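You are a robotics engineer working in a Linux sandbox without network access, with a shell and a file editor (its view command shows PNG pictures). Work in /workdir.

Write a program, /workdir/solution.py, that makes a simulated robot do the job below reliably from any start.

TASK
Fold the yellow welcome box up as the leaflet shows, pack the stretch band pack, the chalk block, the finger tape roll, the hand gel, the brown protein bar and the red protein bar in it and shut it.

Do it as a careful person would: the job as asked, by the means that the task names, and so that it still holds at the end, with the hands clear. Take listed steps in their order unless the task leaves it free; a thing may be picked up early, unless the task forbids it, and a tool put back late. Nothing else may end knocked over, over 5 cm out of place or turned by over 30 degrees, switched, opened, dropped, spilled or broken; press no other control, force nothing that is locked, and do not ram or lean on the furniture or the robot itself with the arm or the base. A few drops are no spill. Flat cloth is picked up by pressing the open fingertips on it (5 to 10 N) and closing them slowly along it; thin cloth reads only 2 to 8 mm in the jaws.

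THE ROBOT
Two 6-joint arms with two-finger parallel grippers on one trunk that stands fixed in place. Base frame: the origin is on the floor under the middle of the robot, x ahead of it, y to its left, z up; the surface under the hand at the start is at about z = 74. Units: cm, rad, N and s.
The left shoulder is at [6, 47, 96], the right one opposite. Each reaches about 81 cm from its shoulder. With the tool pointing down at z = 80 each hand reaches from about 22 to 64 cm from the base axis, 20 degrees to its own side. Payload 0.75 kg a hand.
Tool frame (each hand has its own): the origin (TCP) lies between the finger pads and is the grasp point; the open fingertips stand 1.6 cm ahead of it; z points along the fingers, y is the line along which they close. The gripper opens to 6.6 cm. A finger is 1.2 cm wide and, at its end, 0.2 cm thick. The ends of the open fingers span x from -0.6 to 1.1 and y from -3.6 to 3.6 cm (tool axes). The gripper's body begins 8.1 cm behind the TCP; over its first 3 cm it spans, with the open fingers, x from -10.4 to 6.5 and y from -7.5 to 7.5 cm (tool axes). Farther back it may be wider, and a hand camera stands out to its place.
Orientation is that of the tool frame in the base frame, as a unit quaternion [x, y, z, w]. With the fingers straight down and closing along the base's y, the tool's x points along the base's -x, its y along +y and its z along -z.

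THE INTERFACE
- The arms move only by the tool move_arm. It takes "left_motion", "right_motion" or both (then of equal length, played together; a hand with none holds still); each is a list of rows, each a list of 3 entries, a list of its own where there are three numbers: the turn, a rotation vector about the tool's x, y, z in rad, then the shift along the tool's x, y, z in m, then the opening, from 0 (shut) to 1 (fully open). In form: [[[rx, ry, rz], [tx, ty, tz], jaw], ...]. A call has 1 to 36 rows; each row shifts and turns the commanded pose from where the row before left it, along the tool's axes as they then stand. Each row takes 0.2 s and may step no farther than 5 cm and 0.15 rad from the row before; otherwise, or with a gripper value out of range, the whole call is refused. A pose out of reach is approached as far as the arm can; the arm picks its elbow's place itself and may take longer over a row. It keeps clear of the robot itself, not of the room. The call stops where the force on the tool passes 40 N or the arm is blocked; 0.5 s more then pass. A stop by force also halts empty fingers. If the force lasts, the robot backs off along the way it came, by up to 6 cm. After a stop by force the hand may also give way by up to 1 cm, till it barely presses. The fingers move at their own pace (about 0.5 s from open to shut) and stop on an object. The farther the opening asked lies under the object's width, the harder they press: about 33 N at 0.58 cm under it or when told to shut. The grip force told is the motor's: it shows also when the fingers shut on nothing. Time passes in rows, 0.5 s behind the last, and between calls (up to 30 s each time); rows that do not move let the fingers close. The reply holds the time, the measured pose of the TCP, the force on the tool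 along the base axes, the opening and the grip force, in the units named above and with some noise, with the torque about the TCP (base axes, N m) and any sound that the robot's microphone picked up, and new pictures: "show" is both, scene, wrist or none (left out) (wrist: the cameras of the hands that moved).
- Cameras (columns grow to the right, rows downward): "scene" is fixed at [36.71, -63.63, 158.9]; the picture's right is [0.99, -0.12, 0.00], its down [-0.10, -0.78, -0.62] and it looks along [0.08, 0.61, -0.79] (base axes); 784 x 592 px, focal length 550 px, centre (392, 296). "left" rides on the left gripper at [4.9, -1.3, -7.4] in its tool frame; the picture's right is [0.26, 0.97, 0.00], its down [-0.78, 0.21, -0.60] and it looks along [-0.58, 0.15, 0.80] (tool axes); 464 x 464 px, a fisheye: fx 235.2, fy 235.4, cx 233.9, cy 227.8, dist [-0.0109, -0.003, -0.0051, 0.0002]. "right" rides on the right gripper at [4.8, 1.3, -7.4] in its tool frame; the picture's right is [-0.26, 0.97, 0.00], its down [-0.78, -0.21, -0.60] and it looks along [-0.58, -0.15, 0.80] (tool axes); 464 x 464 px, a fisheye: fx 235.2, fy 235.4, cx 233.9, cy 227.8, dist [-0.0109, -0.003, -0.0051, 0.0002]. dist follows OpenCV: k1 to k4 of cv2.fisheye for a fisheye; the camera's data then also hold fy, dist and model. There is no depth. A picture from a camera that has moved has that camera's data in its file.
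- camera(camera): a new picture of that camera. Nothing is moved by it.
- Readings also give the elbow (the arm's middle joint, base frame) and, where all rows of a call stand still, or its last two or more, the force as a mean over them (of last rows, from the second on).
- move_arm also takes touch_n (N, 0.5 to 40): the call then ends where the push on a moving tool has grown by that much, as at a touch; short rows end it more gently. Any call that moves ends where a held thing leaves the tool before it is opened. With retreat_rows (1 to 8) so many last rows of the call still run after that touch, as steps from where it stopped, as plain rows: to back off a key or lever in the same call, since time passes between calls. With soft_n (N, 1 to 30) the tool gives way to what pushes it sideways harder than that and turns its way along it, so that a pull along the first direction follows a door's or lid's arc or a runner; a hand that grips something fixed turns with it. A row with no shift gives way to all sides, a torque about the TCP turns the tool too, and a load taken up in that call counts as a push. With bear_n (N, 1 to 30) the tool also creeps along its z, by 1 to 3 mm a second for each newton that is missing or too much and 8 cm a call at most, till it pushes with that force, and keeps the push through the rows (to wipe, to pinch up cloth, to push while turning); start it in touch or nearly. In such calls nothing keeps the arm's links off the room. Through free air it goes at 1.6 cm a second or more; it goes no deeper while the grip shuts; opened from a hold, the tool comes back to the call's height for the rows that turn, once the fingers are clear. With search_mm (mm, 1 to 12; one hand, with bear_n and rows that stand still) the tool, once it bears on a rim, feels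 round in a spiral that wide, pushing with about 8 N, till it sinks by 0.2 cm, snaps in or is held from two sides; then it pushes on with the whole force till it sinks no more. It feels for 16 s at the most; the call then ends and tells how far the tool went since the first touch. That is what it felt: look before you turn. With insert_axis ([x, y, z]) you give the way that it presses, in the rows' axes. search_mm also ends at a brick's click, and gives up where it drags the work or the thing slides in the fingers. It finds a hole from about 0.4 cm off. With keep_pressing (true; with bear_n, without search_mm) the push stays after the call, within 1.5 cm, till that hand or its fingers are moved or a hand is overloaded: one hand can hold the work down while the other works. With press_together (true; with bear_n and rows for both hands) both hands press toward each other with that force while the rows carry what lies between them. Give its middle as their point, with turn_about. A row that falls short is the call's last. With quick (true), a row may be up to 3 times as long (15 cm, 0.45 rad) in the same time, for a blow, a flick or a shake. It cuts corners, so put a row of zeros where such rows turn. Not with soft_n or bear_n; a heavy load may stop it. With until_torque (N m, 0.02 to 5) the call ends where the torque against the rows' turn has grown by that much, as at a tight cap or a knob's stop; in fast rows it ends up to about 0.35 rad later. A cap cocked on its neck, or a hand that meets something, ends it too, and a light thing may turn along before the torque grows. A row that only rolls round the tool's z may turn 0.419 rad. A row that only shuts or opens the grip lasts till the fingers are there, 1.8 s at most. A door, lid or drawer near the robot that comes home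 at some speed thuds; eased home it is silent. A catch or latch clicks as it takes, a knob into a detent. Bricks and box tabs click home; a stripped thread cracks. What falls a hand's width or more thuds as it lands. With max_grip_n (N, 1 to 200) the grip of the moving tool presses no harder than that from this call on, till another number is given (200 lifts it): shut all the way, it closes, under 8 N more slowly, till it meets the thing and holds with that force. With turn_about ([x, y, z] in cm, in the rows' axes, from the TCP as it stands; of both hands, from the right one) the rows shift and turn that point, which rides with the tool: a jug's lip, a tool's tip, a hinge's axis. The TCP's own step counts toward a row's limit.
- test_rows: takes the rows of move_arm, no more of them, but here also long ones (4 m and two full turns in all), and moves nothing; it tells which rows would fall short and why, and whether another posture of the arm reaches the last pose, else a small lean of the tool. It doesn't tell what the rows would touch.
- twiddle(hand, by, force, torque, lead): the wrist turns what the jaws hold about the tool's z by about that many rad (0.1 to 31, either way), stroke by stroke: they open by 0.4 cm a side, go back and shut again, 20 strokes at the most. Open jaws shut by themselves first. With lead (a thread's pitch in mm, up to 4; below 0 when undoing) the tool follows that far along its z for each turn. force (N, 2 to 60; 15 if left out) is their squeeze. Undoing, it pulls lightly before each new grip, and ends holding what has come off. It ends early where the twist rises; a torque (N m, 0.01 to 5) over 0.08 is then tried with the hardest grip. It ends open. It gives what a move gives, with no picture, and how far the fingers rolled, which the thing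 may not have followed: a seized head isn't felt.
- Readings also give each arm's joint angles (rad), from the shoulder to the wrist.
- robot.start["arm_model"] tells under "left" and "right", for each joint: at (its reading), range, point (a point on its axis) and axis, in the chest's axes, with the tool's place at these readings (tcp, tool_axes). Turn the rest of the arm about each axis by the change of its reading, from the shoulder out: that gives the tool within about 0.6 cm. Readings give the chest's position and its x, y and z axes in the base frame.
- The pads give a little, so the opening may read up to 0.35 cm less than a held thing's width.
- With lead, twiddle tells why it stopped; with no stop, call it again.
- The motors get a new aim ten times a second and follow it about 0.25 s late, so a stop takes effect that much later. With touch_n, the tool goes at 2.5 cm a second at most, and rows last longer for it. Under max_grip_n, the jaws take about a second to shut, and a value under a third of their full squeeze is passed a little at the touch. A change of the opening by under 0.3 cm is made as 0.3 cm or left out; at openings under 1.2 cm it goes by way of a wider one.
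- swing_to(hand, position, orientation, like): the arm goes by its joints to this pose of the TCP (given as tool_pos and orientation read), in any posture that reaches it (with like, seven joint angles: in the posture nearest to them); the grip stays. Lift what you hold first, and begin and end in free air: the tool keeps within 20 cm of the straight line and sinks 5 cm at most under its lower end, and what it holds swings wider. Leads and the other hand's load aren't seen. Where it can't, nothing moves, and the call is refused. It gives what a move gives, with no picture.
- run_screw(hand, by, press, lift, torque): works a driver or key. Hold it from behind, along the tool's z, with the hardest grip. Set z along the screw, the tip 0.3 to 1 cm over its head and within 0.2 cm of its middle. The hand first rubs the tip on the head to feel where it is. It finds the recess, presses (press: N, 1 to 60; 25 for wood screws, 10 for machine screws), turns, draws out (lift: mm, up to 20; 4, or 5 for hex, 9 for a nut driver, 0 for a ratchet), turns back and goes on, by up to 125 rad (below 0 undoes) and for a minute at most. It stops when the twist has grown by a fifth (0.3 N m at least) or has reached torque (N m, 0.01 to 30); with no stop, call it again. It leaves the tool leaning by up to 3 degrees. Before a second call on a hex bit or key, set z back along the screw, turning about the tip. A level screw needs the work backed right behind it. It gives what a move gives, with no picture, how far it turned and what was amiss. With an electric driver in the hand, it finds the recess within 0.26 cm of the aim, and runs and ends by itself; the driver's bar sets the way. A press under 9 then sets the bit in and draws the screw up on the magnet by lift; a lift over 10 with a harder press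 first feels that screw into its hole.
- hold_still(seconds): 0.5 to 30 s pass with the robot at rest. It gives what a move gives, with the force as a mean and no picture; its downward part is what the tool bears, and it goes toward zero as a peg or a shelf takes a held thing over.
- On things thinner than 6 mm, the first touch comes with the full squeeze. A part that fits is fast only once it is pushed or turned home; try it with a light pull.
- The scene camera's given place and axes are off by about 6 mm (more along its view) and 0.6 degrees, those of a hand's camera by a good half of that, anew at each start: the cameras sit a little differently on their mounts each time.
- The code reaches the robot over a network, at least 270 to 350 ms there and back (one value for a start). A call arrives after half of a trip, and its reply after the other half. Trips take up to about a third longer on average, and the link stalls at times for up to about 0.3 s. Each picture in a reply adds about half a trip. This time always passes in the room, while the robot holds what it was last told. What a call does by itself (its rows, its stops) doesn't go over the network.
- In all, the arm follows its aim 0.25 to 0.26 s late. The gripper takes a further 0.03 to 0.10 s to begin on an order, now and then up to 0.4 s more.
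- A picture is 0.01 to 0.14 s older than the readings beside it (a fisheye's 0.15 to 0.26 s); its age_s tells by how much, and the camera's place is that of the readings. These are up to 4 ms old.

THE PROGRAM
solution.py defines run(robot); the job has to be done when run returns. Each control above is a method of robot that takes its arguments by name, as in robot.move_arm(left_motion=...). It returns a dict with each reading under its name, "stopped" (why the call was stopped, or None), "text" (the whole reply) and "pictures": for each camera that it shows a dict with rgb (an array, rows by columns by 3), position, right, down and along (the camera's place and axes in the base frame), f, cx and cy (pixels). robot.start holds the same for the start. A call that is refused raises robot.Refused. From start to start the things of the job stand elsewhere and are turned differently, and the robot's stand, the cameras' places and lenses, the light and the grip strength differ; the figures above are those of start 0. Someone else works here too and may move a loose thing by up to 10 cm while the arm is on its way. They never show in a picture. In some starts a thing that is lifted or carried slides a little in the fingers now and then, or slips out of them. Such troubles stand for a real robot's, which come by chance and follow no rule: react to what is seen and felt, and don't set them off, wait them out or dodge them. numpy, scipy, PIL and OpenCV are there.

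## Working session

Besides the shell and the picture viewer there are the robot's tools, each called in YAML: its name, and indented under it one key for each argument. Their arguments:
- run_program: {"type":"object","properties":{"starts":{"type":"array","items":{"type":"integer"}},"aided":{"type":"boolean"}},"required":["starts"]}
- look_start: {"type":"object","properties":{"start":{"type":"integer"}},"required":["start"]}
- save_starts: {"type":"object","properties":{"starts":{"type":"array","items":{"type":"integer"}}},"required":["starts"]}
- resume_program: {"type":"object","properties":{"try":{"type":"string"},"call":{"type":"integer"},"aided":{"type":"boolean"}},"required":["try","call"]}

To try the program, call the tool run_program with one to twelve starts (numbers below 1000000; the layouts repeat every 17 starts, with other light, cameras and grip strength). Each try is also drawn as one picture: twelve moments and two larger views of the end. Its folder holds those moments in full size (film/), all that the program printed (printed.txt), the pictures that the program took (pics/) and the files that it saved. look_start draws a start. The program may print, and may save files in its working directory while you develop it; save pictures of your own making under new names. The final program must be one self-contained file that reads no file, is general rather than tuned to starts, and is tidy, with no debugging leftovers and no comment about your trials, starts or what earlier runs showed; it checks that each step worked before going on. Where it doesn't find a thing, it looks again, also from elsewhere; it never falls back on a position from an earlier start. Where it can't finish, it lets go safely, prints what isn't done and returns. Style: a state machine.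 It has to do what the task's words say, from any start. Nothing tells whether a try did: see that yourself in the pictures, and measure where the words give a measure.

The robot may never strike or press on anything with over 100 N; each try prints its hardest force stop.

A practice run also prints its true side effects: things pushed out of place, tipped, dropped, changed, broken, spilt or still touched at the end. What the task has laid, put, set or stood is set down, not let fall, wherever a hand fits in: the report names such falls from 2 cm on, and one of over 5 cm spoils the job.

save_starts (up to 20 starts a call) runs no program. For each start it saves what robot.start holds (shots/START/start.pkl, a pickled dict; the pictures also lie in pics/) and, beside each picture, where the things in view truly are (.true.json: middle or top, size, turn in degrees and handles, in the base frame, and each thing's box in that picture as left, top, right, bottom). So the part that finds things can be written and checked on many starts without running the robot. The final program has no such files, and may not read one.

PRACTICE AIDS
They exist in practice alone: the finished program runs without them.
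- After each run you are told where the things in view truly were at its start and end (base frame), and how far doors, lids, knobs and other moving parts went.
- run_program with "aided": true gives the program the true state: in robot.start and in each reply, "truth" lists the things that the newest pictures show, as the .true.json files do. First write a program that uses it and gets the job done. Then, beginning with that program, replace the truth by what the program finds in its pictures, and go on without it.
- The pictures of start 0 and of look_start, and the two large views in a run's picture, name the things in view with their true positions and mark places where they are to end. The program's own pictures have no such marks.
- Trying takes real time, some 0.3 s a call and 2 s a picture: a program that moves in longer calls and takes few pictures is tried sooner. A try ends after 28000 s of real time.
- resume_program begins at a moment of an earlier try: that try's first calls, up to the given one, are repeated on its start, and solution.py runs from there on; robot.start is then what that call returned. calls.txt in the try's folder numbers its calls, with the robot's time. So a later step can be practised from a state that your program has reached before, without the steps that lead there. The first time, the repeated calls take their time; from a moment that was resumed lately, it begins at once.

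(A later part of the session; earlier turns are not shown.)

```bash
cd /workdir && cat dev/job.py dev/packer.py dev/things.py
```

```text
SIDES_PLACE, FRONT_PLACE, PACKING_PLACE = (42.5, -5, -18), (38, -6.5, 11), (41, 3.5, 0)
FAR_WING_PLACE, NEAR_WING_PLACE = (42, 7, -3), (43.5, 7.6, 3.5)
EAR_ORDER = ('far back ear', 'near back ear', 'far front ear', 'near front ear')
TRIES = 5


class Job:
    """The state machine: each state does one step, checks it, and gives the state that follows."""

    def __init__(self, robot):
        self.robot = robot
        self.hands = Packer(robot)
        self.left, self.right = self.hands.left, self.hands.right
        self.state = self.find_blank
        self.peaks = {'far side': 143, 'near side': 143, 'tuck': 112, 'far wing': 155, 'near wing': 156}
        self.calibrated = self.locked = False
        self.unsure = None

    @property
    def folds(self):
        return self.hands.box.folds

    def run(self):
        setbacks = 0
        while self.state:
            try:
                if setbacks:
                    self.recover()
                self.state, setbacks = self.state(), 0
            except (Setback, self.robot.Refused) as trouble:
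                setbacks += 1
                print(f'{self.state.__name__}: {trouble}')
                if setbacks >= TRIES:
                    self.state = None if self.state == self.give_up else self.give_up
                    setbacks = TRIES - 2

    def let_go(self):
        hands = self.hands
        if hands.set_down:
            hands.rig.go(self.left, Pose(jaw=0.0), rest=3)
            hands.put_down(self.left)
        for arm in sorted(hands.rig.arms, key=lambda arm: arm is hands.holder):
            if arm.jaw < 1 and arm.opening > 0.1:
                hands.rig.go(arm, Pose(jaw=3.0), rest=2, max_grip_n=200)
            hands.lift(arm)

    def recover(self):
        """Get both hands clear and look afresh."""
        self.let_go()
        self.hands.overviews.clear()
        self.hands.placed = None
        if self.calibrated and self.state != self.give_up:
            self.hands.survey(*(self.unsure or (self.left, 0, 2)))

    def find_blank(self):
        hands = self.hands
        view = View(self.robot.camera(camera='scene')['pictures']['scene'])
        found = search_box([view], flat_box(40, -8, 0), 27, 180)
        box, agreement, _ = fit_outline(view, found, (2, 2, 0.3, 0.01, 0.01, 0.15), (12, 9, 7, 5, 4, 4))
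        if agreement < 0.45:
            hands.park(self.left)
            hands.park(self.right)
            raise Setback('the blank is not to be seen')
        hands.box = flat_box(*box.p[:2], box.yaw)
        return self.calibrate

    def calibrate(self):
        try:
            self.hands.calibrate()
        except Setback:
            self.find_blank()
            raise
        self.calibrated = True
        return self.crease_sides

    def crease(self, arm, name, alongs, panel, wanted, seen_from, **how):
        """Fold a flap and see that it stays folded far enough; if not, the next try takes it farther."""
        self.unsure = (arm, *seen_from, [name])
        self.hands.fold_flap(arm, name, alongs, panel, self.peaks[name], **how)
        self.hands.survey(*self.unsure)
        if self.folds[name] < wanted:
            self.peaks[name] += min((wanted + 3 - self.folds[name]) * 1.3, 8) * (self.folds[name] > wanted - 25)
            raise Setback(f'the {name} springs back too far')
        self.unsure = None

    def crease_sides(self):
        for name, arm, u in (('far side', self.right, 4), ('near side', self.left, -4)):
            if self.folds[name] < 79:
                self.hands.place(SIDES_PLACE)
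                self.crease(arm, name, [3, 5, 0], 'base', 79, (u, 0), press=6, dwell=10)
                return self.crease_sides
        return self.turn_ears

    def turn_ears(self):
        for name in EAR_ORDER:
            if self.folds[name] < 80:
                arm = self.right if 'back' in name else self.left
                self.hands.place(FRONT_PLACE)
                self.unsure = (arm, 0, 0, [name])
                self.hands.turn_ear(arm, name, 150)
                self.hands.locate(self.hands.view(arm), [name])
                if self.folds[name] < 80:
                    raise Setback(f'the {name} is not turned in')
                self.unsure = None
                return self.turn_ears
        return self.crease_rim

    def crease_rim(self):
        self.hands.place(FRONT_PLACE)
        self.hands.fold_flap(self.left, 'rim', [0, 2, -2], 'front', 55, width=6.0, jaw=3.2, slant=20)
        self.hands.note_folds({'front': 8, 'rim': 0, 'inner': 0})
        return self.raise_front

    def raise_front(self):
        self.hands.fold_flap(self.left, 'front', [0, 2, -2], 'base', 90, width=11.2, slant=20)
        return self.roll_front

    def roll_front(self):
        self.hands.roll_front(self.left)
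        return self.lock_front

    def lock_front(self):
        for along in (0, 5, -5):
            if self.hands.rig.clicks < 2:
                self.hands.press_rim(self.left, along)
        self.hands.survey(self.left, 0, 3, ['front'])
        if self.folds['front'] < 84:
            raise Setback('the front wall is not locked')
        self.hands.note_folds({'front': 90})
        self.locked = True
        return self.crease_lid_flaps

    def crease_lid_flaps(self):
        for name, alongs, wanted, seen_from, hold, dwell in (('tuck', [3, 5, 1], 55, (0, -26), 32, 3),
                                                             ('far wing', [-1.8, 0], 88, (3, -22), 28, 10),
                                                             ('near wing', [1.8, 0], 88, (-3, -22), 28, 10)):
            if self.folds[name] < wanted:
                self.hands.place(NEAR_WING_PLACE if name == 'near wing' else FAR_WING_PLACE)
                self.crease(self.right, name, alongs, 'lid', wanted, seen_from, hold=hold, dwell=dwell)
                return self.crease_lid_flaps
        return self.raise_back

    def raise_back(self):
        hands = self.hands
        if self.folds['back'] < 12:
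            hands.place(PACKING_PLACE)
        self.unsure = (self.left, 0, 0, ['back'])
        hands.raise_back(self.right)
        hands.park(self.right)
        hands.survey(*self.unsure)
        if self.folds['back'] < 25:
            raise Setback('the back wall does not stay up')
        self.unsure = None
        return self.pack

    def pack(self):
        hands = self.hands
        for thing in THINGS:
            if thing not in hands.packed:
                hands.carry(self.left, thing, *hands.seek(self.left, thing))
                if not hands.is_packed(self.left, thing):
                    raise Setback(f'the {thing.name} does not lie at its place in the box')
                hands.packed.append(thing)
                return self.pack
        return self.shut_lid

    def shut_lid(self):
        hands = self.hands
        self.unsure = (self.left, 0, 3, ['back', 'lid', 'back', 'lid'])
        if self.folds['lid'] < 5:
            hands.survey(self.left, 0, 2, ['back'])
        if self.folds['back'] + self.folds['lid'] < 160:
            hands.tuck_lid_in(self.left, self.right)
        hands.press_lid(self.left)
        hands.rig.wait(5)
        hands.survey(*self.unsure)
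        if self.folds['back'] + self.folds['lid'] < 175:
            raise Setback('the lid does not stay shut')
        return self.finish

    def finish(self):
        self.hands.park(self.left)
        self.hands.park(self.right)
        print('The box is folded, packed and shut.')

    def give_up(self):
        missing = [thing.name for thing in THINGS if thing not in self.hands.packed]
        print('Not done:', '; '.join(['the box is not folded up'] * (not self.locked)
                                     + [f'the {name} is not packed' for name in missing] + ['the lid is not shut']))
        self.hands.park(self.left)
        self.hands.park(self.right)


def run(robot):
    Job(robot).run()


class Packer(Folder):
    """Finding the things, and carrying them into the box."""

    def __init__(self, robot):
        super().__init__(robot)
        self.overviews = {}
        self.packed = []
        self.set_down = None

    def lies_at(self, view, thing, near=None, misfit=1.2):
        """Where the view shows the thing, on the table, on the box's floor or on what is packed; None if it does not."""
        found = []
        for floor in (TABLE, TABLE + CARD, TABLE + CARD + 2.25):
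            found += [lying for lying in find_thing(view, self.left.table_tint, thing, floor)
                      if lying.misfit < misfit and self.support(lying, thing) == floor
                      and (near is None or np.linalg.norm((lying.p - near.p)[:2]) < 2.0)]
        return min(found, key=lambda lying: lying.misfit, default=None)

    def support(self, lying, thing):
        """The height of what bears a thing at this place."""
        u, v, _ = (lying.p - self.box.p) @ self.box.R
        if abs(u) > 10.6 or abs(v) > 8.6:
            return TABLE
        slots = [(other.slot, other.size) for other in self.packed if other.slot[2] == 0]
        on_top = thing.slot[2] > 0 or any(abs(u - slot[0]) < size[0] / 2 and abs(v - slot[1]) < size[1] / 2 for slot, size in slots)
        return TABLE + CARD + 2.25 if on_top else TABLE + CARD

    def seek(self, arm, thing):
        """Look for a thing in front of the box, then around and in it; a second picture from over it must agree."""
        for spot in ((-6, 25), (9, 25), (0, 2), (-10, 12), (15, 12), (0, 33), (19, 24), (16, 0), (-14, 0)):
            if spot not in self.overviews:
                self.overviews[spot] = self.view_down(arm, self.box(*spot), 17)
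            rough = self.lies_at(self.overviews[spot], thing, misfit=2.0)
            if rough:
                view = self.view_down(arm, rough.p * [1, 1, 0] + UP * TABLE + level(rough.p - arm.kin.shoulder) * -4, 15)
                lying = self.lies_at(view, thing, rough)
                if lying:
                    return lying, [view, *self.overviews.values()]
        raise Setback(f'the {thing.name} is not to be seen')

    def carry(self, arm, thing, lying, views):
        width = thing.size[1]
        room = room_around(views, arm.table_tint, lying, thing)

        def poses(turn, flip, lean):
            return [grasp_pose(lying, turn, lean, min(width + 1.5, FULL_OPENING)),
                    grasp_pose(slot_in(self.box, thing), flip, lean, width + 0.6)]

        def dislike(turn, flip, lean):
            pick = poses(turn, flip, lean)[0]
            roll = 1 + level(pick.R[:, 0]) @ level(pick.p - arm.kin.shoulder)
            return abs(lean - 10) / 40 + roll / 3 + flip / 360 - min(room(balls(arm, [pick])[0, :FINGER_BALL_COUNT]), 0.5) / 2
        options = product(range(0, 360, thing.symmetry), (0, 180), range(-20, 31, 5))
        turn, flip, lean = choose(dislike, candidates(arm, options, poses, self.box, far=max(FAR_LIMIT, lying.p[0] + 4)))
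        self.travel(arm, above(poses(turn, flip, lean)[0], self.box))
        seen = self.lies_at(self.view(arm), thing, lying)
        if seen is None:
            raise Setback(f'the {thing.name} has moved')
        twist = (seen.heading - lying.heading + thing.symmetry / 2) % thing.symmetry - thing.symmetry / 2
        lying = Lying(seen.p, lying.heading + twist * (thing.symmetry >= 90))
        pick = poses(turn, flip, lean)[0]
        self.lower(arm, pick)
        self.go(arm, Pose(jaw=0.0), rest=3, max_grip_n=thing.squeeze)
        self.set_down = pick
        if abs(arm.opening - width) > 0.6:
            raise Setback(f'the jaws miss the {thing.name}')
        self.travel(arm, above(poses(turn, flip, lean)[1], self.box)._replace(jaw=0.0))
        view = self.view(arm)
        if abs(arm.opening - width) > 0.8:
            raise Setback(f'the {thing.name} has slipped out of the jaws')
        self.locate(view)
        put = poses(turn, flip, lean)[1]
        self.set_down = put._replace(p=put.p - self.slide(arm, view, thing, pick, lying))
        self.put_down(arm)

    def slide(self, arm, view, thing, pick, lying):
        """How far a held thing has slid along the jaws."""
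        held = arm.p + arm.R @ ((lying.p - pick.p) @ pick.R)
        along = level(arm.R[:, 0])
        for seen in find_thing(view, arm.table_tint, thing, held[2])[:1]:
            if seen.misfit < 0.8 and 0.8 < np.linalg.norm(seen.p - held) < 3:
                return along * ((seen.p - held) @ along)
        return np.zeros(3)

    def lower(self, arm, pose):
        self.go(arm, above(pose, self.box), above(pose, self.box, 0.4))
        self.rig.settle(arm)
        self.go(arm, pose, step=0.9)

    def put_down(self, arm):
        """Set what the jaws hold down at the place meant for it, and let go."""
        pose = self.set_down._replace(jaw=0.0)
        if arm.opening > 1 and np.linalg.norm(arm.p - pose.p) > 1:
            if np.linalg.norm((arm.p - pose.p)[:2]) > 4 or arm.lost:
                self.travel(arm, above(pose, self.box))
            self.lower(arm, pose)
        self.set_down = None
        self.rig.go(arm, Pose(jaw=min(arm.opening + 0.7, FULL_OPENING)), rest=1)
        self.rig.go(arm, above(Pose(*arm.aim), self.box), Pose(jaw=FULL_OPENING), step=2, max_grip_n=200)

    def is_packed(self, arm, thing):
        slot = slot_in(self.box, thing)
        for view_of in (self.view, lambda arm: self.view_down(arm, slot.p * [1, 1, 0] + UP * TABLE, 13)):
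            for seen in find_thing(view_of(arm), arm.table_tint, thing, slot.p[2]):
                u, v, _ = (seen.p - slot.p) @ self.box.R
                if seen.misfit < 1.5 and abs(u) < 1.3 + 1.2 * (thing.slot[2] > 0) and abs(v) < 1.3:
                    return True
        return False


Thing = namedtuple('Thing', 'name size squeeze symmetry slot looks')
Lying = namedtuple('Lying', 'p heading misfit', defaults=(0.0,))
THINGS = [
    Thing('stretch band pack', (8.2, 4.6, 2.1), 9, 180, (-3.0, -3.4, 0.0, 0),
          lambda red, blue, light: (red < -0.3) & (blue < -0.03) & (blue > 0.75 * red)),
    Thing('chalk block', (5.2, 5.2, 2.3), 9, 90, (5.0, -2.9, 0.0, 0),
          lambda red, blue, light: (np.abs(red + 0.1) < 0.12) & (np.abs(blue - 0.22) < 0.125) & (light > -0.75)),
    Thing('finger tape roll', (4.9, 4.9, 2.4), 7, 15, (-4.6, 2.9, 0.0, -90),
          lambda red, blue, light: (red < -0.15) & (blue > 0.3 - 0.2 * red)),
    Thing('hand gel', (5.7, 3.3, 2.0), 7, 180, (3.7, 2.9, 0.0, 0),
          lambda red, blue, light: (red < -0.28) & (blue > 0.0) & (blue < 0.15 - 0.2 * red)),
    Thing('brown protein bar', (9.8, 3.1, 1.8), 4, 180, (0.5, -3.1, 2.25, 0),
          lambda red, blue, light: (red > 0.11) & (red < 0.55) & (np.abs(blue + 0.08) < 0.25) & (light < -0.45)),
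    Thing('red protein bar', (9.8, 3.1, 1.8), 4, 180, (-0.3, 2.6, 2.3, 0),
          lambda red, blue, light: (red > 0.4) & (blue > 0.1))]


def find_thing(view, table, thing, floor=TABLE):
    """Patches of the thing's colour as places where it may lie, the one that best fits its size first."""
    mask = (thing.looks(*np.moveaxis(view.tint - table, -1, 0)) & (view.light > 18)).astype(np.uint8)
    mask = cv2.morphologyEx(mask, cv2.MORPH_OPEN, np.ones((3, 3), np.uint8))
    mask = cv2.morphologyEx(mask, cv2.MORPH_CLOSE, np.ones((5, 5), np.uint8))
    found = []
    for contour in cv2.findContours(mask, cv2.RETR_EXTERNAL, cv2.CHAIN_APPROX_NONE)[0]:
        rays = view.rays(contour[:, 0].astype(float))
        if cv2.contourArea(contour) < 60 or rays[:, 2].max() > -0.35:
            continue
        shadows = [cv2.convexHull((view.eye + rays * (z - view.eye[2]) / rays[:, 2:])[:, :2].astype(np.float32))
                   for z in (floor, floor + thing.size[2])]
        area, footprint = cv2.intersectConvexConvex(*shadows)
        if area < 3:
            continue
        centre, sides, heading = cv2.minAreaRect(footprint)
        full = np.prod(sides) * (np.pi / 4 if thing.symmetry < 90 else 1)
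        misfit = abs(max(sides) - thing.size[0]) / 2 + abs(min(sides) - thing.size[1]) + 3 * abs(area / full - 1)
        found.append(Lying(np.array([*centre, floor]), heading + 90 * (sides[1] > sides[0]), misfit))
    return sorted(found, key=lambda lying: lying.misfit)


def room_around(views, table, lying, thing):
    """A function that tells how much bare table the views show around upright balls, the thing itself aside."""
    reach = np.array(thing.size) * [0.5, 0.5, 1] + [0.5, 0.5, 0]
    corners = (np.array(list(product((-1, 1), (-1, 1), (0, 1)))) * reach) @ spin(UP, lying.heading).T + lying.p
    maps = []
    for view in views:
        tint = view.tint - table
        bare = ((np.abs(tint[..., :2]).max(-1) < 0.13) & (tint[..., 2] > -0.8)).astype(np.uint8)
        bare = cv2.morphologyEx(bare, cv2.MORPH_CLOSE, np.ones((5, 5), np.uint8))
        cv2.fillConvexPoly(bare, cv2.convexHull(view.project(corners).astype(np.int32)), 1)
        maps.append(cv2.distanceTransform(bare, cv2.DIST_L2, 3) - cv2.distanceTransform(1 - bare, cv2.DIST_L2, 3))

    def room(body):
        feet = np.c_[body[:, :2], np.full(len(body), TABLE)]
        gaps = [np.where(view.shows(view.project(feet)), view.sample(distance, view.project(feet)[None])[0], -30)
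                * np.linalg.norm(feet - view.eye, axis=1) / view.focal[0] for view, distance in zip(views, maps)]
        return (np.max(gaps, 0) - body[:, 3]).min()
    return room


def slot_in(box, thing):
    u, v, z, heading = thing.slot
    return Lying(box(u, v, CARD + z), box.yaw + heading)


def grasp_pose(lying, turn, lean, jaw):
    """The jaws across a thing, their tips just over what it lies on, leant along it."""
    ahead = spin(UP, lying.heading + turn) @ U
    R = tool_axes(leaning(ahead, lean), x=-ahead)
    return Pose(R, lying.p + UP * 0.65 - R @ (FINGER_TIP.mean(0) * [1, 0, 1]), jaw)
```

```bash
cd /workdir && cat dev/sight.py dev/dbg.py dev/x1.py t7.py t8.py
```

```text
class View:
    """A picture with its camera."""

    def __init__(self, picture):
        self.rgb = np.asarray(picture['rgb'])
        self.eye = np.array(picture['position'], float)
        self.R = Rotation.from_matrix(np.stack([picture[k] for k in ('right', 'down', 'along')], 1)).as_matrix()
        self.focal = np.array([picture['f'], picture.get('fy', picture['f'])])
        self.centre = np.array([picture['cx'], picture['cy']])
        self.lens = picture['dist'] if picture.get('model') == 'fisheye' else None
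        self.smooth = cv2.GaussianBlur(self.rgb.astype(np.float32), (0, 0), 0.8)
        self.light = self.smooth[..., :2].mean(-1)

    @cached_property
    def tint(self):
        """How red, blue and light each pixel is, as logarithms."""
        r, g, b = np.moveaxis(np.log(self.smooth + 4), -1, 0)
        return np.stack([r - g, b - g, g], -1)

    @cached_property
    def card(self):
        """+1 where a pixel shows card, -1 where it shows something else, 0 where it is too dark to tell."""
        r, g, b = np.moveaxis(self.smooth, -1, 0) + 1
        yellow = np.clip((0.52 - b / self.light.clip(1)) / 0.1, -1, 1)
        yellow = np.minimum(yellow, np.clip((0.19 - np.abs(g / r - 0.8)) / 0.05, -1, 1))
        return (yellow * np.clip((self.light - 45) / 25, 0, 1)).astype(np.float32)

    def bend(self, angle):
        return angle * (1 + sum(k * angle ** (2 * n + 2) for n, k in enumerate(self.lens)))

    def project(self, points):
        d = (points - self.eye) @ self.R
        r = np.maximum(np.linalg.norm(d[..., :2], axis=-1), 1e-9)
        if self.lens is None:
            scale = 1 / np.maximum(d[..., 2], 1e-3)
        else:
            scale = self.bend(np.minimum(np.arctan2(r, d[..., 2]), 1.5)) / r
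        return self.centre + self.focal * d[..., :2] * scale[..., None]

    def rays(self, pixels):
        xy = (pixels - self.centre) / self.focal
        r = np.maximum(np.linalg.norm(xy, axis=-1), 1e-9)
        angle = np.arctan(r) if self.lens is None else np.minimum(r, 1.4)
        for _ in range(0 if self.lens is None else 5):
            angle = np.minimum(angle + r - self.bend(angle), 1.5)
        return np.concatenate([xy * (np.sin(angle) / r)[..., None], np.cos(angle)[..., None]], -1) @ self.R.T

    def shows(self, pixels, margin=4):
        inside = ((pixels > margin) & (pixels < np.array(self.light.shape[::-1]) - margin)).all(-1)
        return inside if self.lens is None else inside & (np.linalg.norm(pixels - self.centre, axis=-1) < 245 - margin)

    @staticmethod
    def sample(image, pixels):
        pixels = pixels.astype(np.float32)
        return cv2.remap(image, pixels[..., 0], pixels[..., 1], cv2.INTER_LINEAR)


def table_tint(views, box):
    """The bare table's tint around the box."""
    around = np.array([box(u, v) for u in np.arange(-20, 20) for v in np.arange(-30, 25)])[None]
    tints = []
    for view in views:
        pixels = view.project(around)
        bare = view.shows(pixels) & (view.sample(view.card, pixels) < -0.9) & (view.sample(view.light, pixels) > 80)
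        tints.append(view.sample(view.tint, pixels)[bare])
    return np.median(np.vstack(tints), 0)


def outline_in(view, box):
    """The points of the box's outline that a view shows against its surroundings."""
    frames = box.frames
    points, outward = [], []
    for name, (R, t) in frames.items():
        flat, normals, _ = EDGES[name]
        facing = np.sign(((view.eye - t) @ R)[2] - CARD / 2)
        points.append((flat + UP * facing * CARD / 2) @ R.T + t)
        outward.append(normals @ R.T)
    points, outward = np.vstack(points), np.vstack(outward)
    along = np.vstack([np.cross(EDGES[name][1], UP) @ R.T for name, (R, t) in frames.items()])
    pixels = view.project(points)
    tangent = view.project(points + along * 0.05) - pixels
    size = np.linalg.norm(tangent, axis=1).clip(1e-6)
    normal = tangent[:, ::-1] * [1, -1] / size[:, None]
    normal *= np.sign(((view.project(points + outward * 0.05) - pixels) * normal).sum(1))[:, None]
    keep = view.shows(pixels)
    for offset, covered in ((7, False), (3, False), (-5, True)):
        keep &= np.isfinite(box.depth(view.eye, view.rays(pixels + normal * offset))) == covered
    return points[keep], pixels[keep], normal[keep], np.minimum(size[keep] / 0.4, 1.5)


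def match_outline(view, pixels, normal, reach):
    """How far along each normal the card ends in the picture, and how clearly."""
    width = max(3, reach // 3)
    steps = np.arange(-reach - width, reach + width + 1)
    line = pixels[:, None] + normal[:, None] * steps[:, None]
    profile = view.sample(view.card, line) * view.shows(line, 0)
    total = np.c_[np.zeros(len(pixels)), np.cumsum(profile, 1)]
    at = np.arange(width, len(steps) - width)
    inside, outside = (total[:, at] - total[:, at - width]) / width, (total[:, at + width + 1] - total[:, at + 1]) / width
    score = (inside - outside) / 2
    best = np.argmax(score - 0.25 * (steps[at] / reach) ** 2, 1).clip(1, len(at) - 2)
    rows = np.arange(len(pixels))
    before, here, after = (score[rows, best + k] for k in (-1, 0, 1))
    fine = np.clip(0.5 * (before - after) / np.minimum(before - 2 * here + after, -1e-3), -0.5, 0.5)
    return steps[at][best] + fine, np.clip((here - 0.55) / 0.25, 0, 1)


LOOSE = (2.0, 2.0, 1.5, 0.06, 0.06, 0.1)
ON_TABLE = (2.0, 2.0, 0.1, 0.004, 0.004, 0.15)


def fit_outline(view, box, spread=ON_TABLE, reaches=(40, 30, 22, 15, 10, 7, 5, 4, 4)):
    """Move the box till its outline lies on the one in the picture; also the share that agrees, and the covariance."""
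    prior, moved = np.array(spread), np.zeros(6)
    for reach in reaches:
        points, pixels, normal, size = outline_in(view, box)
        if len(points) < 10:
            return box, 0.0, np.diag(prior ** 2)
        miss, clear = match_outline(view, pixels, normal, reach)
        slope = np.stack([((view.project(points + e * 0.01) - pixels) * normal).sum(1) for e in np.eye(3)], 1) / 0.01
        J, step = np.hstack([slope, np.cross(points - box.p, slope)]), np.zeros(6)
        for scale in (reach, reach / 2, reach / 4):
            weight = clear * size / (1 + ((miss - J @ step) / scale) ** 2) ** 2 / (8 * scale ** 2)
            H = J.T @ (J * weight[:, None]) + np.diag(prior ** -2)
            step = np.linalg.solve(H, J.T @ (weight * miss) - moved / prior ** 2)
        moved += step
        box = Box(rot(step[3:]) @ box.R, box.p + step[:3], box.folds)
    seen = np.abs(view.sample(view.card, (pixels - normal * 5)[None]) * view.sample(view.card, (pixels + normal * 5)[None]))[0] > 0.5
    agree = (clear > 0.3) & (np.abs(miss) < 2.5)
    return box, (agree & seen).sum() / max(seen.sum(), 10), np.linalg.inv(H)


def silhouette(view, box, names):
    mask = np.zeros(view.light.shape, np.uint8)
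    for name, face in product(names, (-1, 1)):
        R, t = box.frames[name]
        pixels = view.project((EDGES[name][0] + UP * face * CARD * 0.4) @ R.T + t)
        cv2.fillPoly(mask, [np.round(pixels * 8).astype(np.int32)], 1, shift=3)
    return mask


def measure_fold(view, box, name):
    """The fold's angle that best explains the picture; where the picture cannot tell, the one nearest to the model's."""
    moving = carried_by(name)
    open_ground = view.card * (1 - silhouette(view, box, set(PANELS) - set(moving)))
    angles = box.folds[name] + np.arange(-120, 121, 1.5)
    angles = angles[(angles > -1.5) & (angles < 125)]
    scores = [(open_ground * silhouette(view, box.folded({name: angle}), moving)).sum() for angle in angles]
    return max(0.0, angles[np.argmax(scores - 5 * np.abs(angles - box.folds[name]))])


def search_box(views, box, span, turn):
    """The place on the table, within span cm and turn degrees of the box's, that best explains the card in the views."""
    inside, outside = [], []
    for name, (R, t) in box.frames.items():
        points, normals, crease = (part[::4] for part in EDGES[name])
        if PANELS[name].width > 2:
            inside.append((points - normals * 1.1) @ R.T + t)
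            outside.append((points + normals * 1.3)[~crease] @ R.T + t)
    inside, outside = np.vstack(inside), np.vstack(outside)
    steps = np.arange(-span, span + 0.1, 1.5)
    shifts = np.stack(np.meshgrid(steps, steps, [0.0]), -1).reshape(-1, 1, 3)
    best, best_score = box, -np.inf
    for angle in np.arange(-turn, turn + 0.1, 5):
        score = np.zeros(len(shifts))
        for view in views:
            bare = outside[~np.isfinite(box.depth(view.eye, outside - view.eye))]
            for points, sign in ((inside, 1), (bare, -1)):
                pixels = view.project(box.p + (points - box.p) @ spin(UP, angle).T + shifts)
                score += sign * ((view.sample(view.card, pixels) + 0.3) * view.shows(pixels)).mean(1)
        if score.max() > best_score:
            best, best_score = flat_box(*(box.p + shifts[np.argmax(score), 0])[:2], box.yaw + angle, box.folds), score.max()
    return best


FINGER_END = np.array([[1.16, 1.03, 0.1], [0.95, 0.0, 1.6], [-0.1, 0.0, 1.6], [-0.61, 0.13, 0.1]])


def find_mount(picture, arm):
    """How far the hand camera sits from its given place (tool axes), told by the open fingertips; None if unseen."""
    view = View(picture)
    R, p = arm.told
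    view.eye, view.R = (view.eye - p) @ R, R.T @ view.R
    light = cv2.GaussianBlur(view.rgb.max(-1).astype(np.float32), (0, 0), 0.7) + 20
    shifts = np.stack(np.meshgrid(*[np.arange(-28, 28.1, 0.5)] * 2), -1).reshape(-1, 1, 2)
    slopes, found = [], []
    for side in (-1, 1):
        corners = (FINGER_END + [0, arm.opening / 2, 0]) * [1, side, 1]
        points = np.vstack([np.linspace(a, b, 10)[1:-1] for a, b in zip(corners[:-1], corners[1:])])
        pixels = view.project(points)
        along = view.project(points + np.repeat(np.diff(corners, axis=0), 8, 0) * 0.01) - pixels
        normal = along[:, ::-1] * [-side, side] / np.linalg.norm(along, axis=1)[:, None]
        outside, inside = (view.sample(light, pixels + shifts + normal * k) for k in (1.2, -1.2))
        contrast = (outside - inside).mean(1)
        best = np.argmax(contrast)
        if np.percentile(np.log(outside[best] / inside[best]), 20) < 0.3:
            return None
        found.append(shifts[best, 0])
        slopes.append(np.stack([(view.project(points - e * 0.1) - pixels).mean(0) / 0.1 for e in np.eye(3)], 1))
    return np.linalg.lstsq(np.vstack(slopes), np.concatenate(found), rcond=None)[0]


def flat_box(x, y, yaw, folds=None):
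    return Box(spin(UP, yaw), [x, y, TABLE], folds)


def calibrate(arms, sightings, box):
    """Joint offsets and camera turns from fits (arm, joint angles, box, covariance) of the blank lying still."""
    spread = np.r_[np.tile(np.radians([0.9, 0.6, 0.6, 2.5, 2.0, 2.5, 0.35, 0.35, 0.35]), 2), 5, 5, 20]
    weights = [np.linalg.cholesky(np.linalg.inv(C / 4 + np.diag([0.06] * 3 + [0.002] * 3) ** 2)).T
               for _, _, _, C in sightings]

    def misses(x):
        x = x * spread
        true = flat_box(box.p[0] + x[18], box.p[1] + x[19], box.yaw + x[20])
        out = [x / spread]
        for (arm, q, seen, _), weight in zip(sightings, weights):
            own = x[9 * arms.index(arm):][:9]
            (R0, p0), (R1, p1) = arm.kin.forward(q), arm.kin.forward(q + own[:6])
            turn = R0 @ rot(own[6:]).T @ R1.T
            out.append(weight @ np.r_[seen.p - p0 - turn @ (true.p - p1), rotvec(seen.R @ true.R.T @ turn.T)])
        return np.concatenate(out)

    best = least_squares(misses, np.zeros(21), loss='soft_l1')
    DBG['cal']=best.cost
    if best.cost > 60:
        raise Setback('the pictures of the blank do not agree')
    x = best.x * spread
    for k, arm in enumerate(arms):
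        arm.offset, arm.camera_turn = x[9 * k:9 * k + 6], rot(x[9 * k + 6:9 * k + 9])
    return flat_box(box.p[0] + x[18], box.p[1] + x[19], box.yaw + x[20])

import pickle, copy, traceback, time
np.set_printoptions(precision=2, suppress=True, linewidth=200)
LOG=[]; TRUTH={}; MARKS={}; BASE=[0]; DBG={}; OUT=[]; COUNT=[0]
_print=print
def log(*a,end='\n'): OUT.append(' '.join(str(np.round(x,2) if isinstance(x,float) else x) for x in a)+end)
def print(*a): log('!!',N(),*a); _print(N(),*a)
def short(n): return n.replace('yellow welcome box','').strip().replace('right ','near ').replace('left ','far ').replace('wall top','rim').replace(' wall','').replace('lid flap','tuck').replace('lid ','')
def N(): return '#%d'%(BASE[0]+COUNT[0])
class Counted:
    def __init__(s,r): s.r=r; s.start=r.start; s.Refused=r.Refused
    def __getattr__(s,k):
        f=getattr(s.r,k)
        def call(**kw):
            if SHOW[0] and k=='move_arm': kw['show']='both'
            COUNT[0]+=1; reply=f(**kw)
            if 'truth' in reply: TRUTH.update({short(t['name']):t for t in reply['truth']})
            return reply
        return call
SHOW=[False]; JOB=[None]
_take=Rig.take
def _t(self,reply):
    r=_take(self,reply); h=JOB[0].hands
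    LOG.append(dict(reply,n=BASE[0]+COUNT[0],box=(h.box.R,h.box.p,dict(h.box.folds)),aim={a.name:a.aim for a in self.arms},cal={a.name:(a.offset,a.camera_shift,a.camera_turn,a.table_tint) for a in self.arms}))
    if reply['stopped']: print('STOP',reply['stopped'][:130])
    for l in reply['text'].split('\n'):
        if 'heard' in l: log(N(),l[-110:])
        if 'out of reach' in l: print(l[-110:])
    return r
Rig.take=_t
_move=Rig.move
def _m(self,ways,**o):
    r=_move(self,ways,**o)
    who=[f.name for f in traceback.extract_stack() if f.name not in('_m','go','move','<module>')][-1]
    if who not in('travel','picture','lift','settle'):
        log(N(),who,*['%s d %s F %s op %.2f'%(a.name[0],a.p-a.aim[1],np.round(a.force),a.opening) for a in ways],tru() if SHOW[0] else '')
    return r
Rig.move=_m
def tru():
    t={short(t['name']):t for t in JOB[0].hands.rig.reply.get('truth',[])}; b=t.get('')
    return 'T %s %s'%(b and '%.1f %.1f %.0f/%d'%(*b['centre'][:2],(b['yaw']+360)%360-180,b['tilt']),' '.join('%s=%.0f'%(''.join(w[0] for w in k.split()) if ' ' in k else k,v['now']) for k,v in sorted(t.items()) if 'now' in v and abs(v['now'])>0.7))
_fit=fit_outline
def fit_outline(*a,**k):
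    r=_fit(*a,**k); DBG.setdefault('q',[]).append(round(r[1],2)); return r
_locate=Hands.locate
def _l(s,view,folds=()):
    DBG['q']=[]
    try: return _locate(s,view,folds)
    finally: b=s.box; log(N(),'  V',b.p[:2],'%.1f'%b.yaw,'q',*DBG['q'],{k:round(b.folds[k]) for k in folds},tru())
Hands.locate=_l
_cal=Hands.calibrate
def _c(s):
    DBG['q']=[]
    try: _cal(s)
    finally: log(N(),'cal',DBG.get('cal'),*DBG['q'],s.box.p,s.box.yaw,tru())
Hands.calibrate=_c
_choose=choose
def choose(dislike,*groups):
    t0=time.process_time(); v=_choose(dislike,*groups); k=0; sp=[]
    for g in groups:
        n=len(g[0].option); sp+=[c.spare for c in g if list(c.option)==v[k:k+n]][:1]; k+=n
    who=traceback.extract_stack()[-2].name
    if who not in('view_down',): log(N(),'  choose',who,v,np.array(sp),'%.1fs'%(time.process_time()-t0))
    return v
_lies=Packer.lies_at
def _li(s,view,thing,near=None,misfit=1.2):
    r=_lies(s,view,thing,near,misfit); t=TRUTH.get(thing.name)
    log(N(),'  I',thing.name[:6],r and (r.p,round(r.heading),round(float(r.misfit),1)),'T',t and (t['centre'],t['yaw'],t.get('tilt'))); return r
Packer.lies_at=_li
def mark(job,name):
    h=job.hands; k=name; i=1
    while k in MARKS: i+=1; k='%s%d'%(name,i)
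    MARKS[k]=copy.deepcopy(dict(call=BASE[0]+COUNT[0],truth=TRUTH,box=(h.box.R,h.box.p,dict(h.box.folds)),holder=h.holder and h.holder.name,clicks=h.rig.clicks,
        ease=h.ease,placed=h.placed,packed=[t.name for t in h.packed],state=name,job={k:v for k,v in job.__dict__.items() if k not in('robot','hands','left','right','state','unsure')},
        arms=[({k:v for k,v in a.__dict__.items() if k!='kin'},a.kin.__dict__) for a in h.rig.arms]))
    log('== MARK',k,N(),'t=%.0f'%h.rig.reply.get('time_s',0))
def restore(robot,m):
    job=object.__new__(Job); h=job.hands=object.__new__(Packer); g=h.rig=object.__new__(Rig); job.robot=g.robot=robot; g.reply=robot.start; arms=[]
    for d,k in m['arms']:
        a=object.__new__(Arm); a.__dict__.update(d); a.kin=object.__new__(Kinematics); a.kin.__dict__.update(k); arms.append(a)
    g.arms=tuple(arms); g.left,g.right=h.left,h.right=job.left,job.right=arms; h.box=Box(*m['box']); TRUTH.update(m['truth']); BASE[0]=m['call']
    h.holder=m['holder'] and getattr(h,m['holder']); g.clicks=m['clicks']; h.ease=m['ease']; h.placed=m.get('placed'); h.packed=[t for t in THINGS if t.name in m['packed']]; h.overviews={}; h.set_down=None
    job.__dict__.update(m['job']); job.unsure=None; job.state=getattr(job,m['state']); JOB[0]=job
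    return job
def resume(robot,run,name): return restore(robot,pickle.load(open('/workdir/runs/%s/marks.pkl'%run,'rb'))[name])
def _wrap(name):
    f=getattr(Job,name)
    def g(self):
        if self.state.__name__==name:
            if name==STOP_AT: return None
            mark(self,name); SHOW[0]=name in SHOW_IN
        return f(self)
    g.__name__=name; setattr(Job,name,g)
for _n in [n for n,f in Job.__dict__.items() if callable(f) and n not in('__init__','run','let_go','recover','crease') and f.__code__.co_argcount==1]: _wrap(_n)
RESUME=None; STOP_AT=None; SHOW_IN=(); SCRIPT=None
def run(robot):
    robot=Counted(robot)
    try:
        if RESUME: job=resume(robot,*RESUME)
        else:
            TRUTH.update({short(t['name']):t for t in robot.start.get('truth',[])}); job=JOB[0]=Job(robot)
        SCRIPT(job) if SCRIPT else job.run()
    finally:
        pickle.dump([robot.start]+LOG,open('log.pkl','wb')); pickle.dump(MARKS,open('marks.pkl','wb')); open('dbg.txt','w').write(''.join(OUT))
class Halt(Exception): pass
def start_flap(h, arm, name, along, tilt, lean, flip, width, jaw, thrust):
    hinge=Hinge(h.box,name); Rt,outer=hinge.tool(arm,-tilt,lean,flip); L=arm
    def pose(angle, push, outside=0.0, down=0.0):
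        lift = hinge.radial(angle + 90) * hinge.torque(angle, 0) / width * (push > 0)
        force = lift - hinge.radial(angle) * push - UP * down
        return touching(Rt, hinge.point(along, width + outside, angle, CARD / 2), jaw, outer, force)
    h.rig.go(L, raised(pose(0, 0, 1.2), 0.7),pose(0, 0, 1.2, 3), pose(0, 5, -0.15, 3), step=0.7, rest=1)
    miss = L.p - pose(0, 0).p; felt = miss - hinge.axis * (miss @ hinge.axis); hinge.middle = hinge.middle + felt
    h.rig.go(L,pose(0, 0, 0.5, 3), pose(0, 0, 0.5, 9), pose(0, thrust, 0, 9),step=0.7)
    for a in (4,9,14,20,25,30,36):
        h.rig.go(L,pose(a,thrust),step=1.2,show='both'); log('RES',a,(L.p-L.aim[1])@h.box.R,L.force@h.box.R,tru())
    raise Halt
Folder.start_flap=start_flap
def SCRIPT(job):
    try: job.crease_rim()
    except Halt: pass
import pickle,sys,numpy as np
exec(open('solution.py').read())
class Dummy:
    start={}
    class Refused(Exception): pass
def load(run,name): return resume(Dummy(),run,name)
if __name__=='__main__':
    job=load('059_start24','raise_back2'); h=job.hands
    print(h.box.p,dict(h.box.folds))
    for st in [(8, 0, 1.5),(10,0,1),(12,0,1),(14,0,1), (18, 2, 2), (30, 5, 2.5), (45, 8, 3.5), (60, 10, 6), (75, 12, 8), (88, 13, 8), (90, 17, 8)]:
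        P=h.lid_poses(h.right,[st])[0]; tip=P.p+P.R@lowest_corner(P.R)
        e=Hinge(h.box.folded({'back':st[0]}),'lid').point(0,16.3,st[1])
        _print(st,(tip-h.box.p)@h.box.R,(e-h.box.p)@h.box.R,P.R[:,2])
exec(open('t7.py').read().split("if __name__")[0])
class Done(Exception): pass
def choose(dislike,*groups):
    v=_choose(dislike,*groups); k=0; sp=[]; team=[]
    for g in groups:
        n=len(g[0].option); team+=[c for c in g if list(c.option)==v[k:k+n]][:1]; k+=n
    raise Done(v,[margins(c.arm,c.poses,c.box,**c.limits) for c in team],[c.spare for c in team],[gap_between(a.body,b.body)-1.5 for a,b in combinations(team,2)])
def probe(h,place,f):
    h.box=flat_box(*place,h.box.folds)
    t=time.time()
    try: f()
    except Done as d: v,m,sp,g=d.args; return '%.1f'%min(sp+g)+' '+str(v)+' '+' '.join(str(np.round(x,1)) for x in m)+' gap %s %.0fs'%(np.round(g,1),time.time()-t)
    except Setback: return 'none %.0fs'%(time.time()-t)
if __name__=='__main__':
  for mk,name,al,peak,hold in (('crease_lid_flaps','tuck',[3,5,1],112,32),('crease_lid_flaps2','far wing',[-1.8,0],155,28),('crease_lid_flaps3','near wing',[1.8,0],156,28)):
    job=load('059_start24',mk); h=job.hands; _print(name)
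    for place in ((43.5,6.8,0),(43,6.5,3),(41,7,0),(41,7,-6),(43.5,7,-6),(46,7,0),(43.5,9,0)):
        _print(place,probe(h,place,lambda: h.fold_flap(h.right,name,al,'lid',peak,hold=hold)))
```

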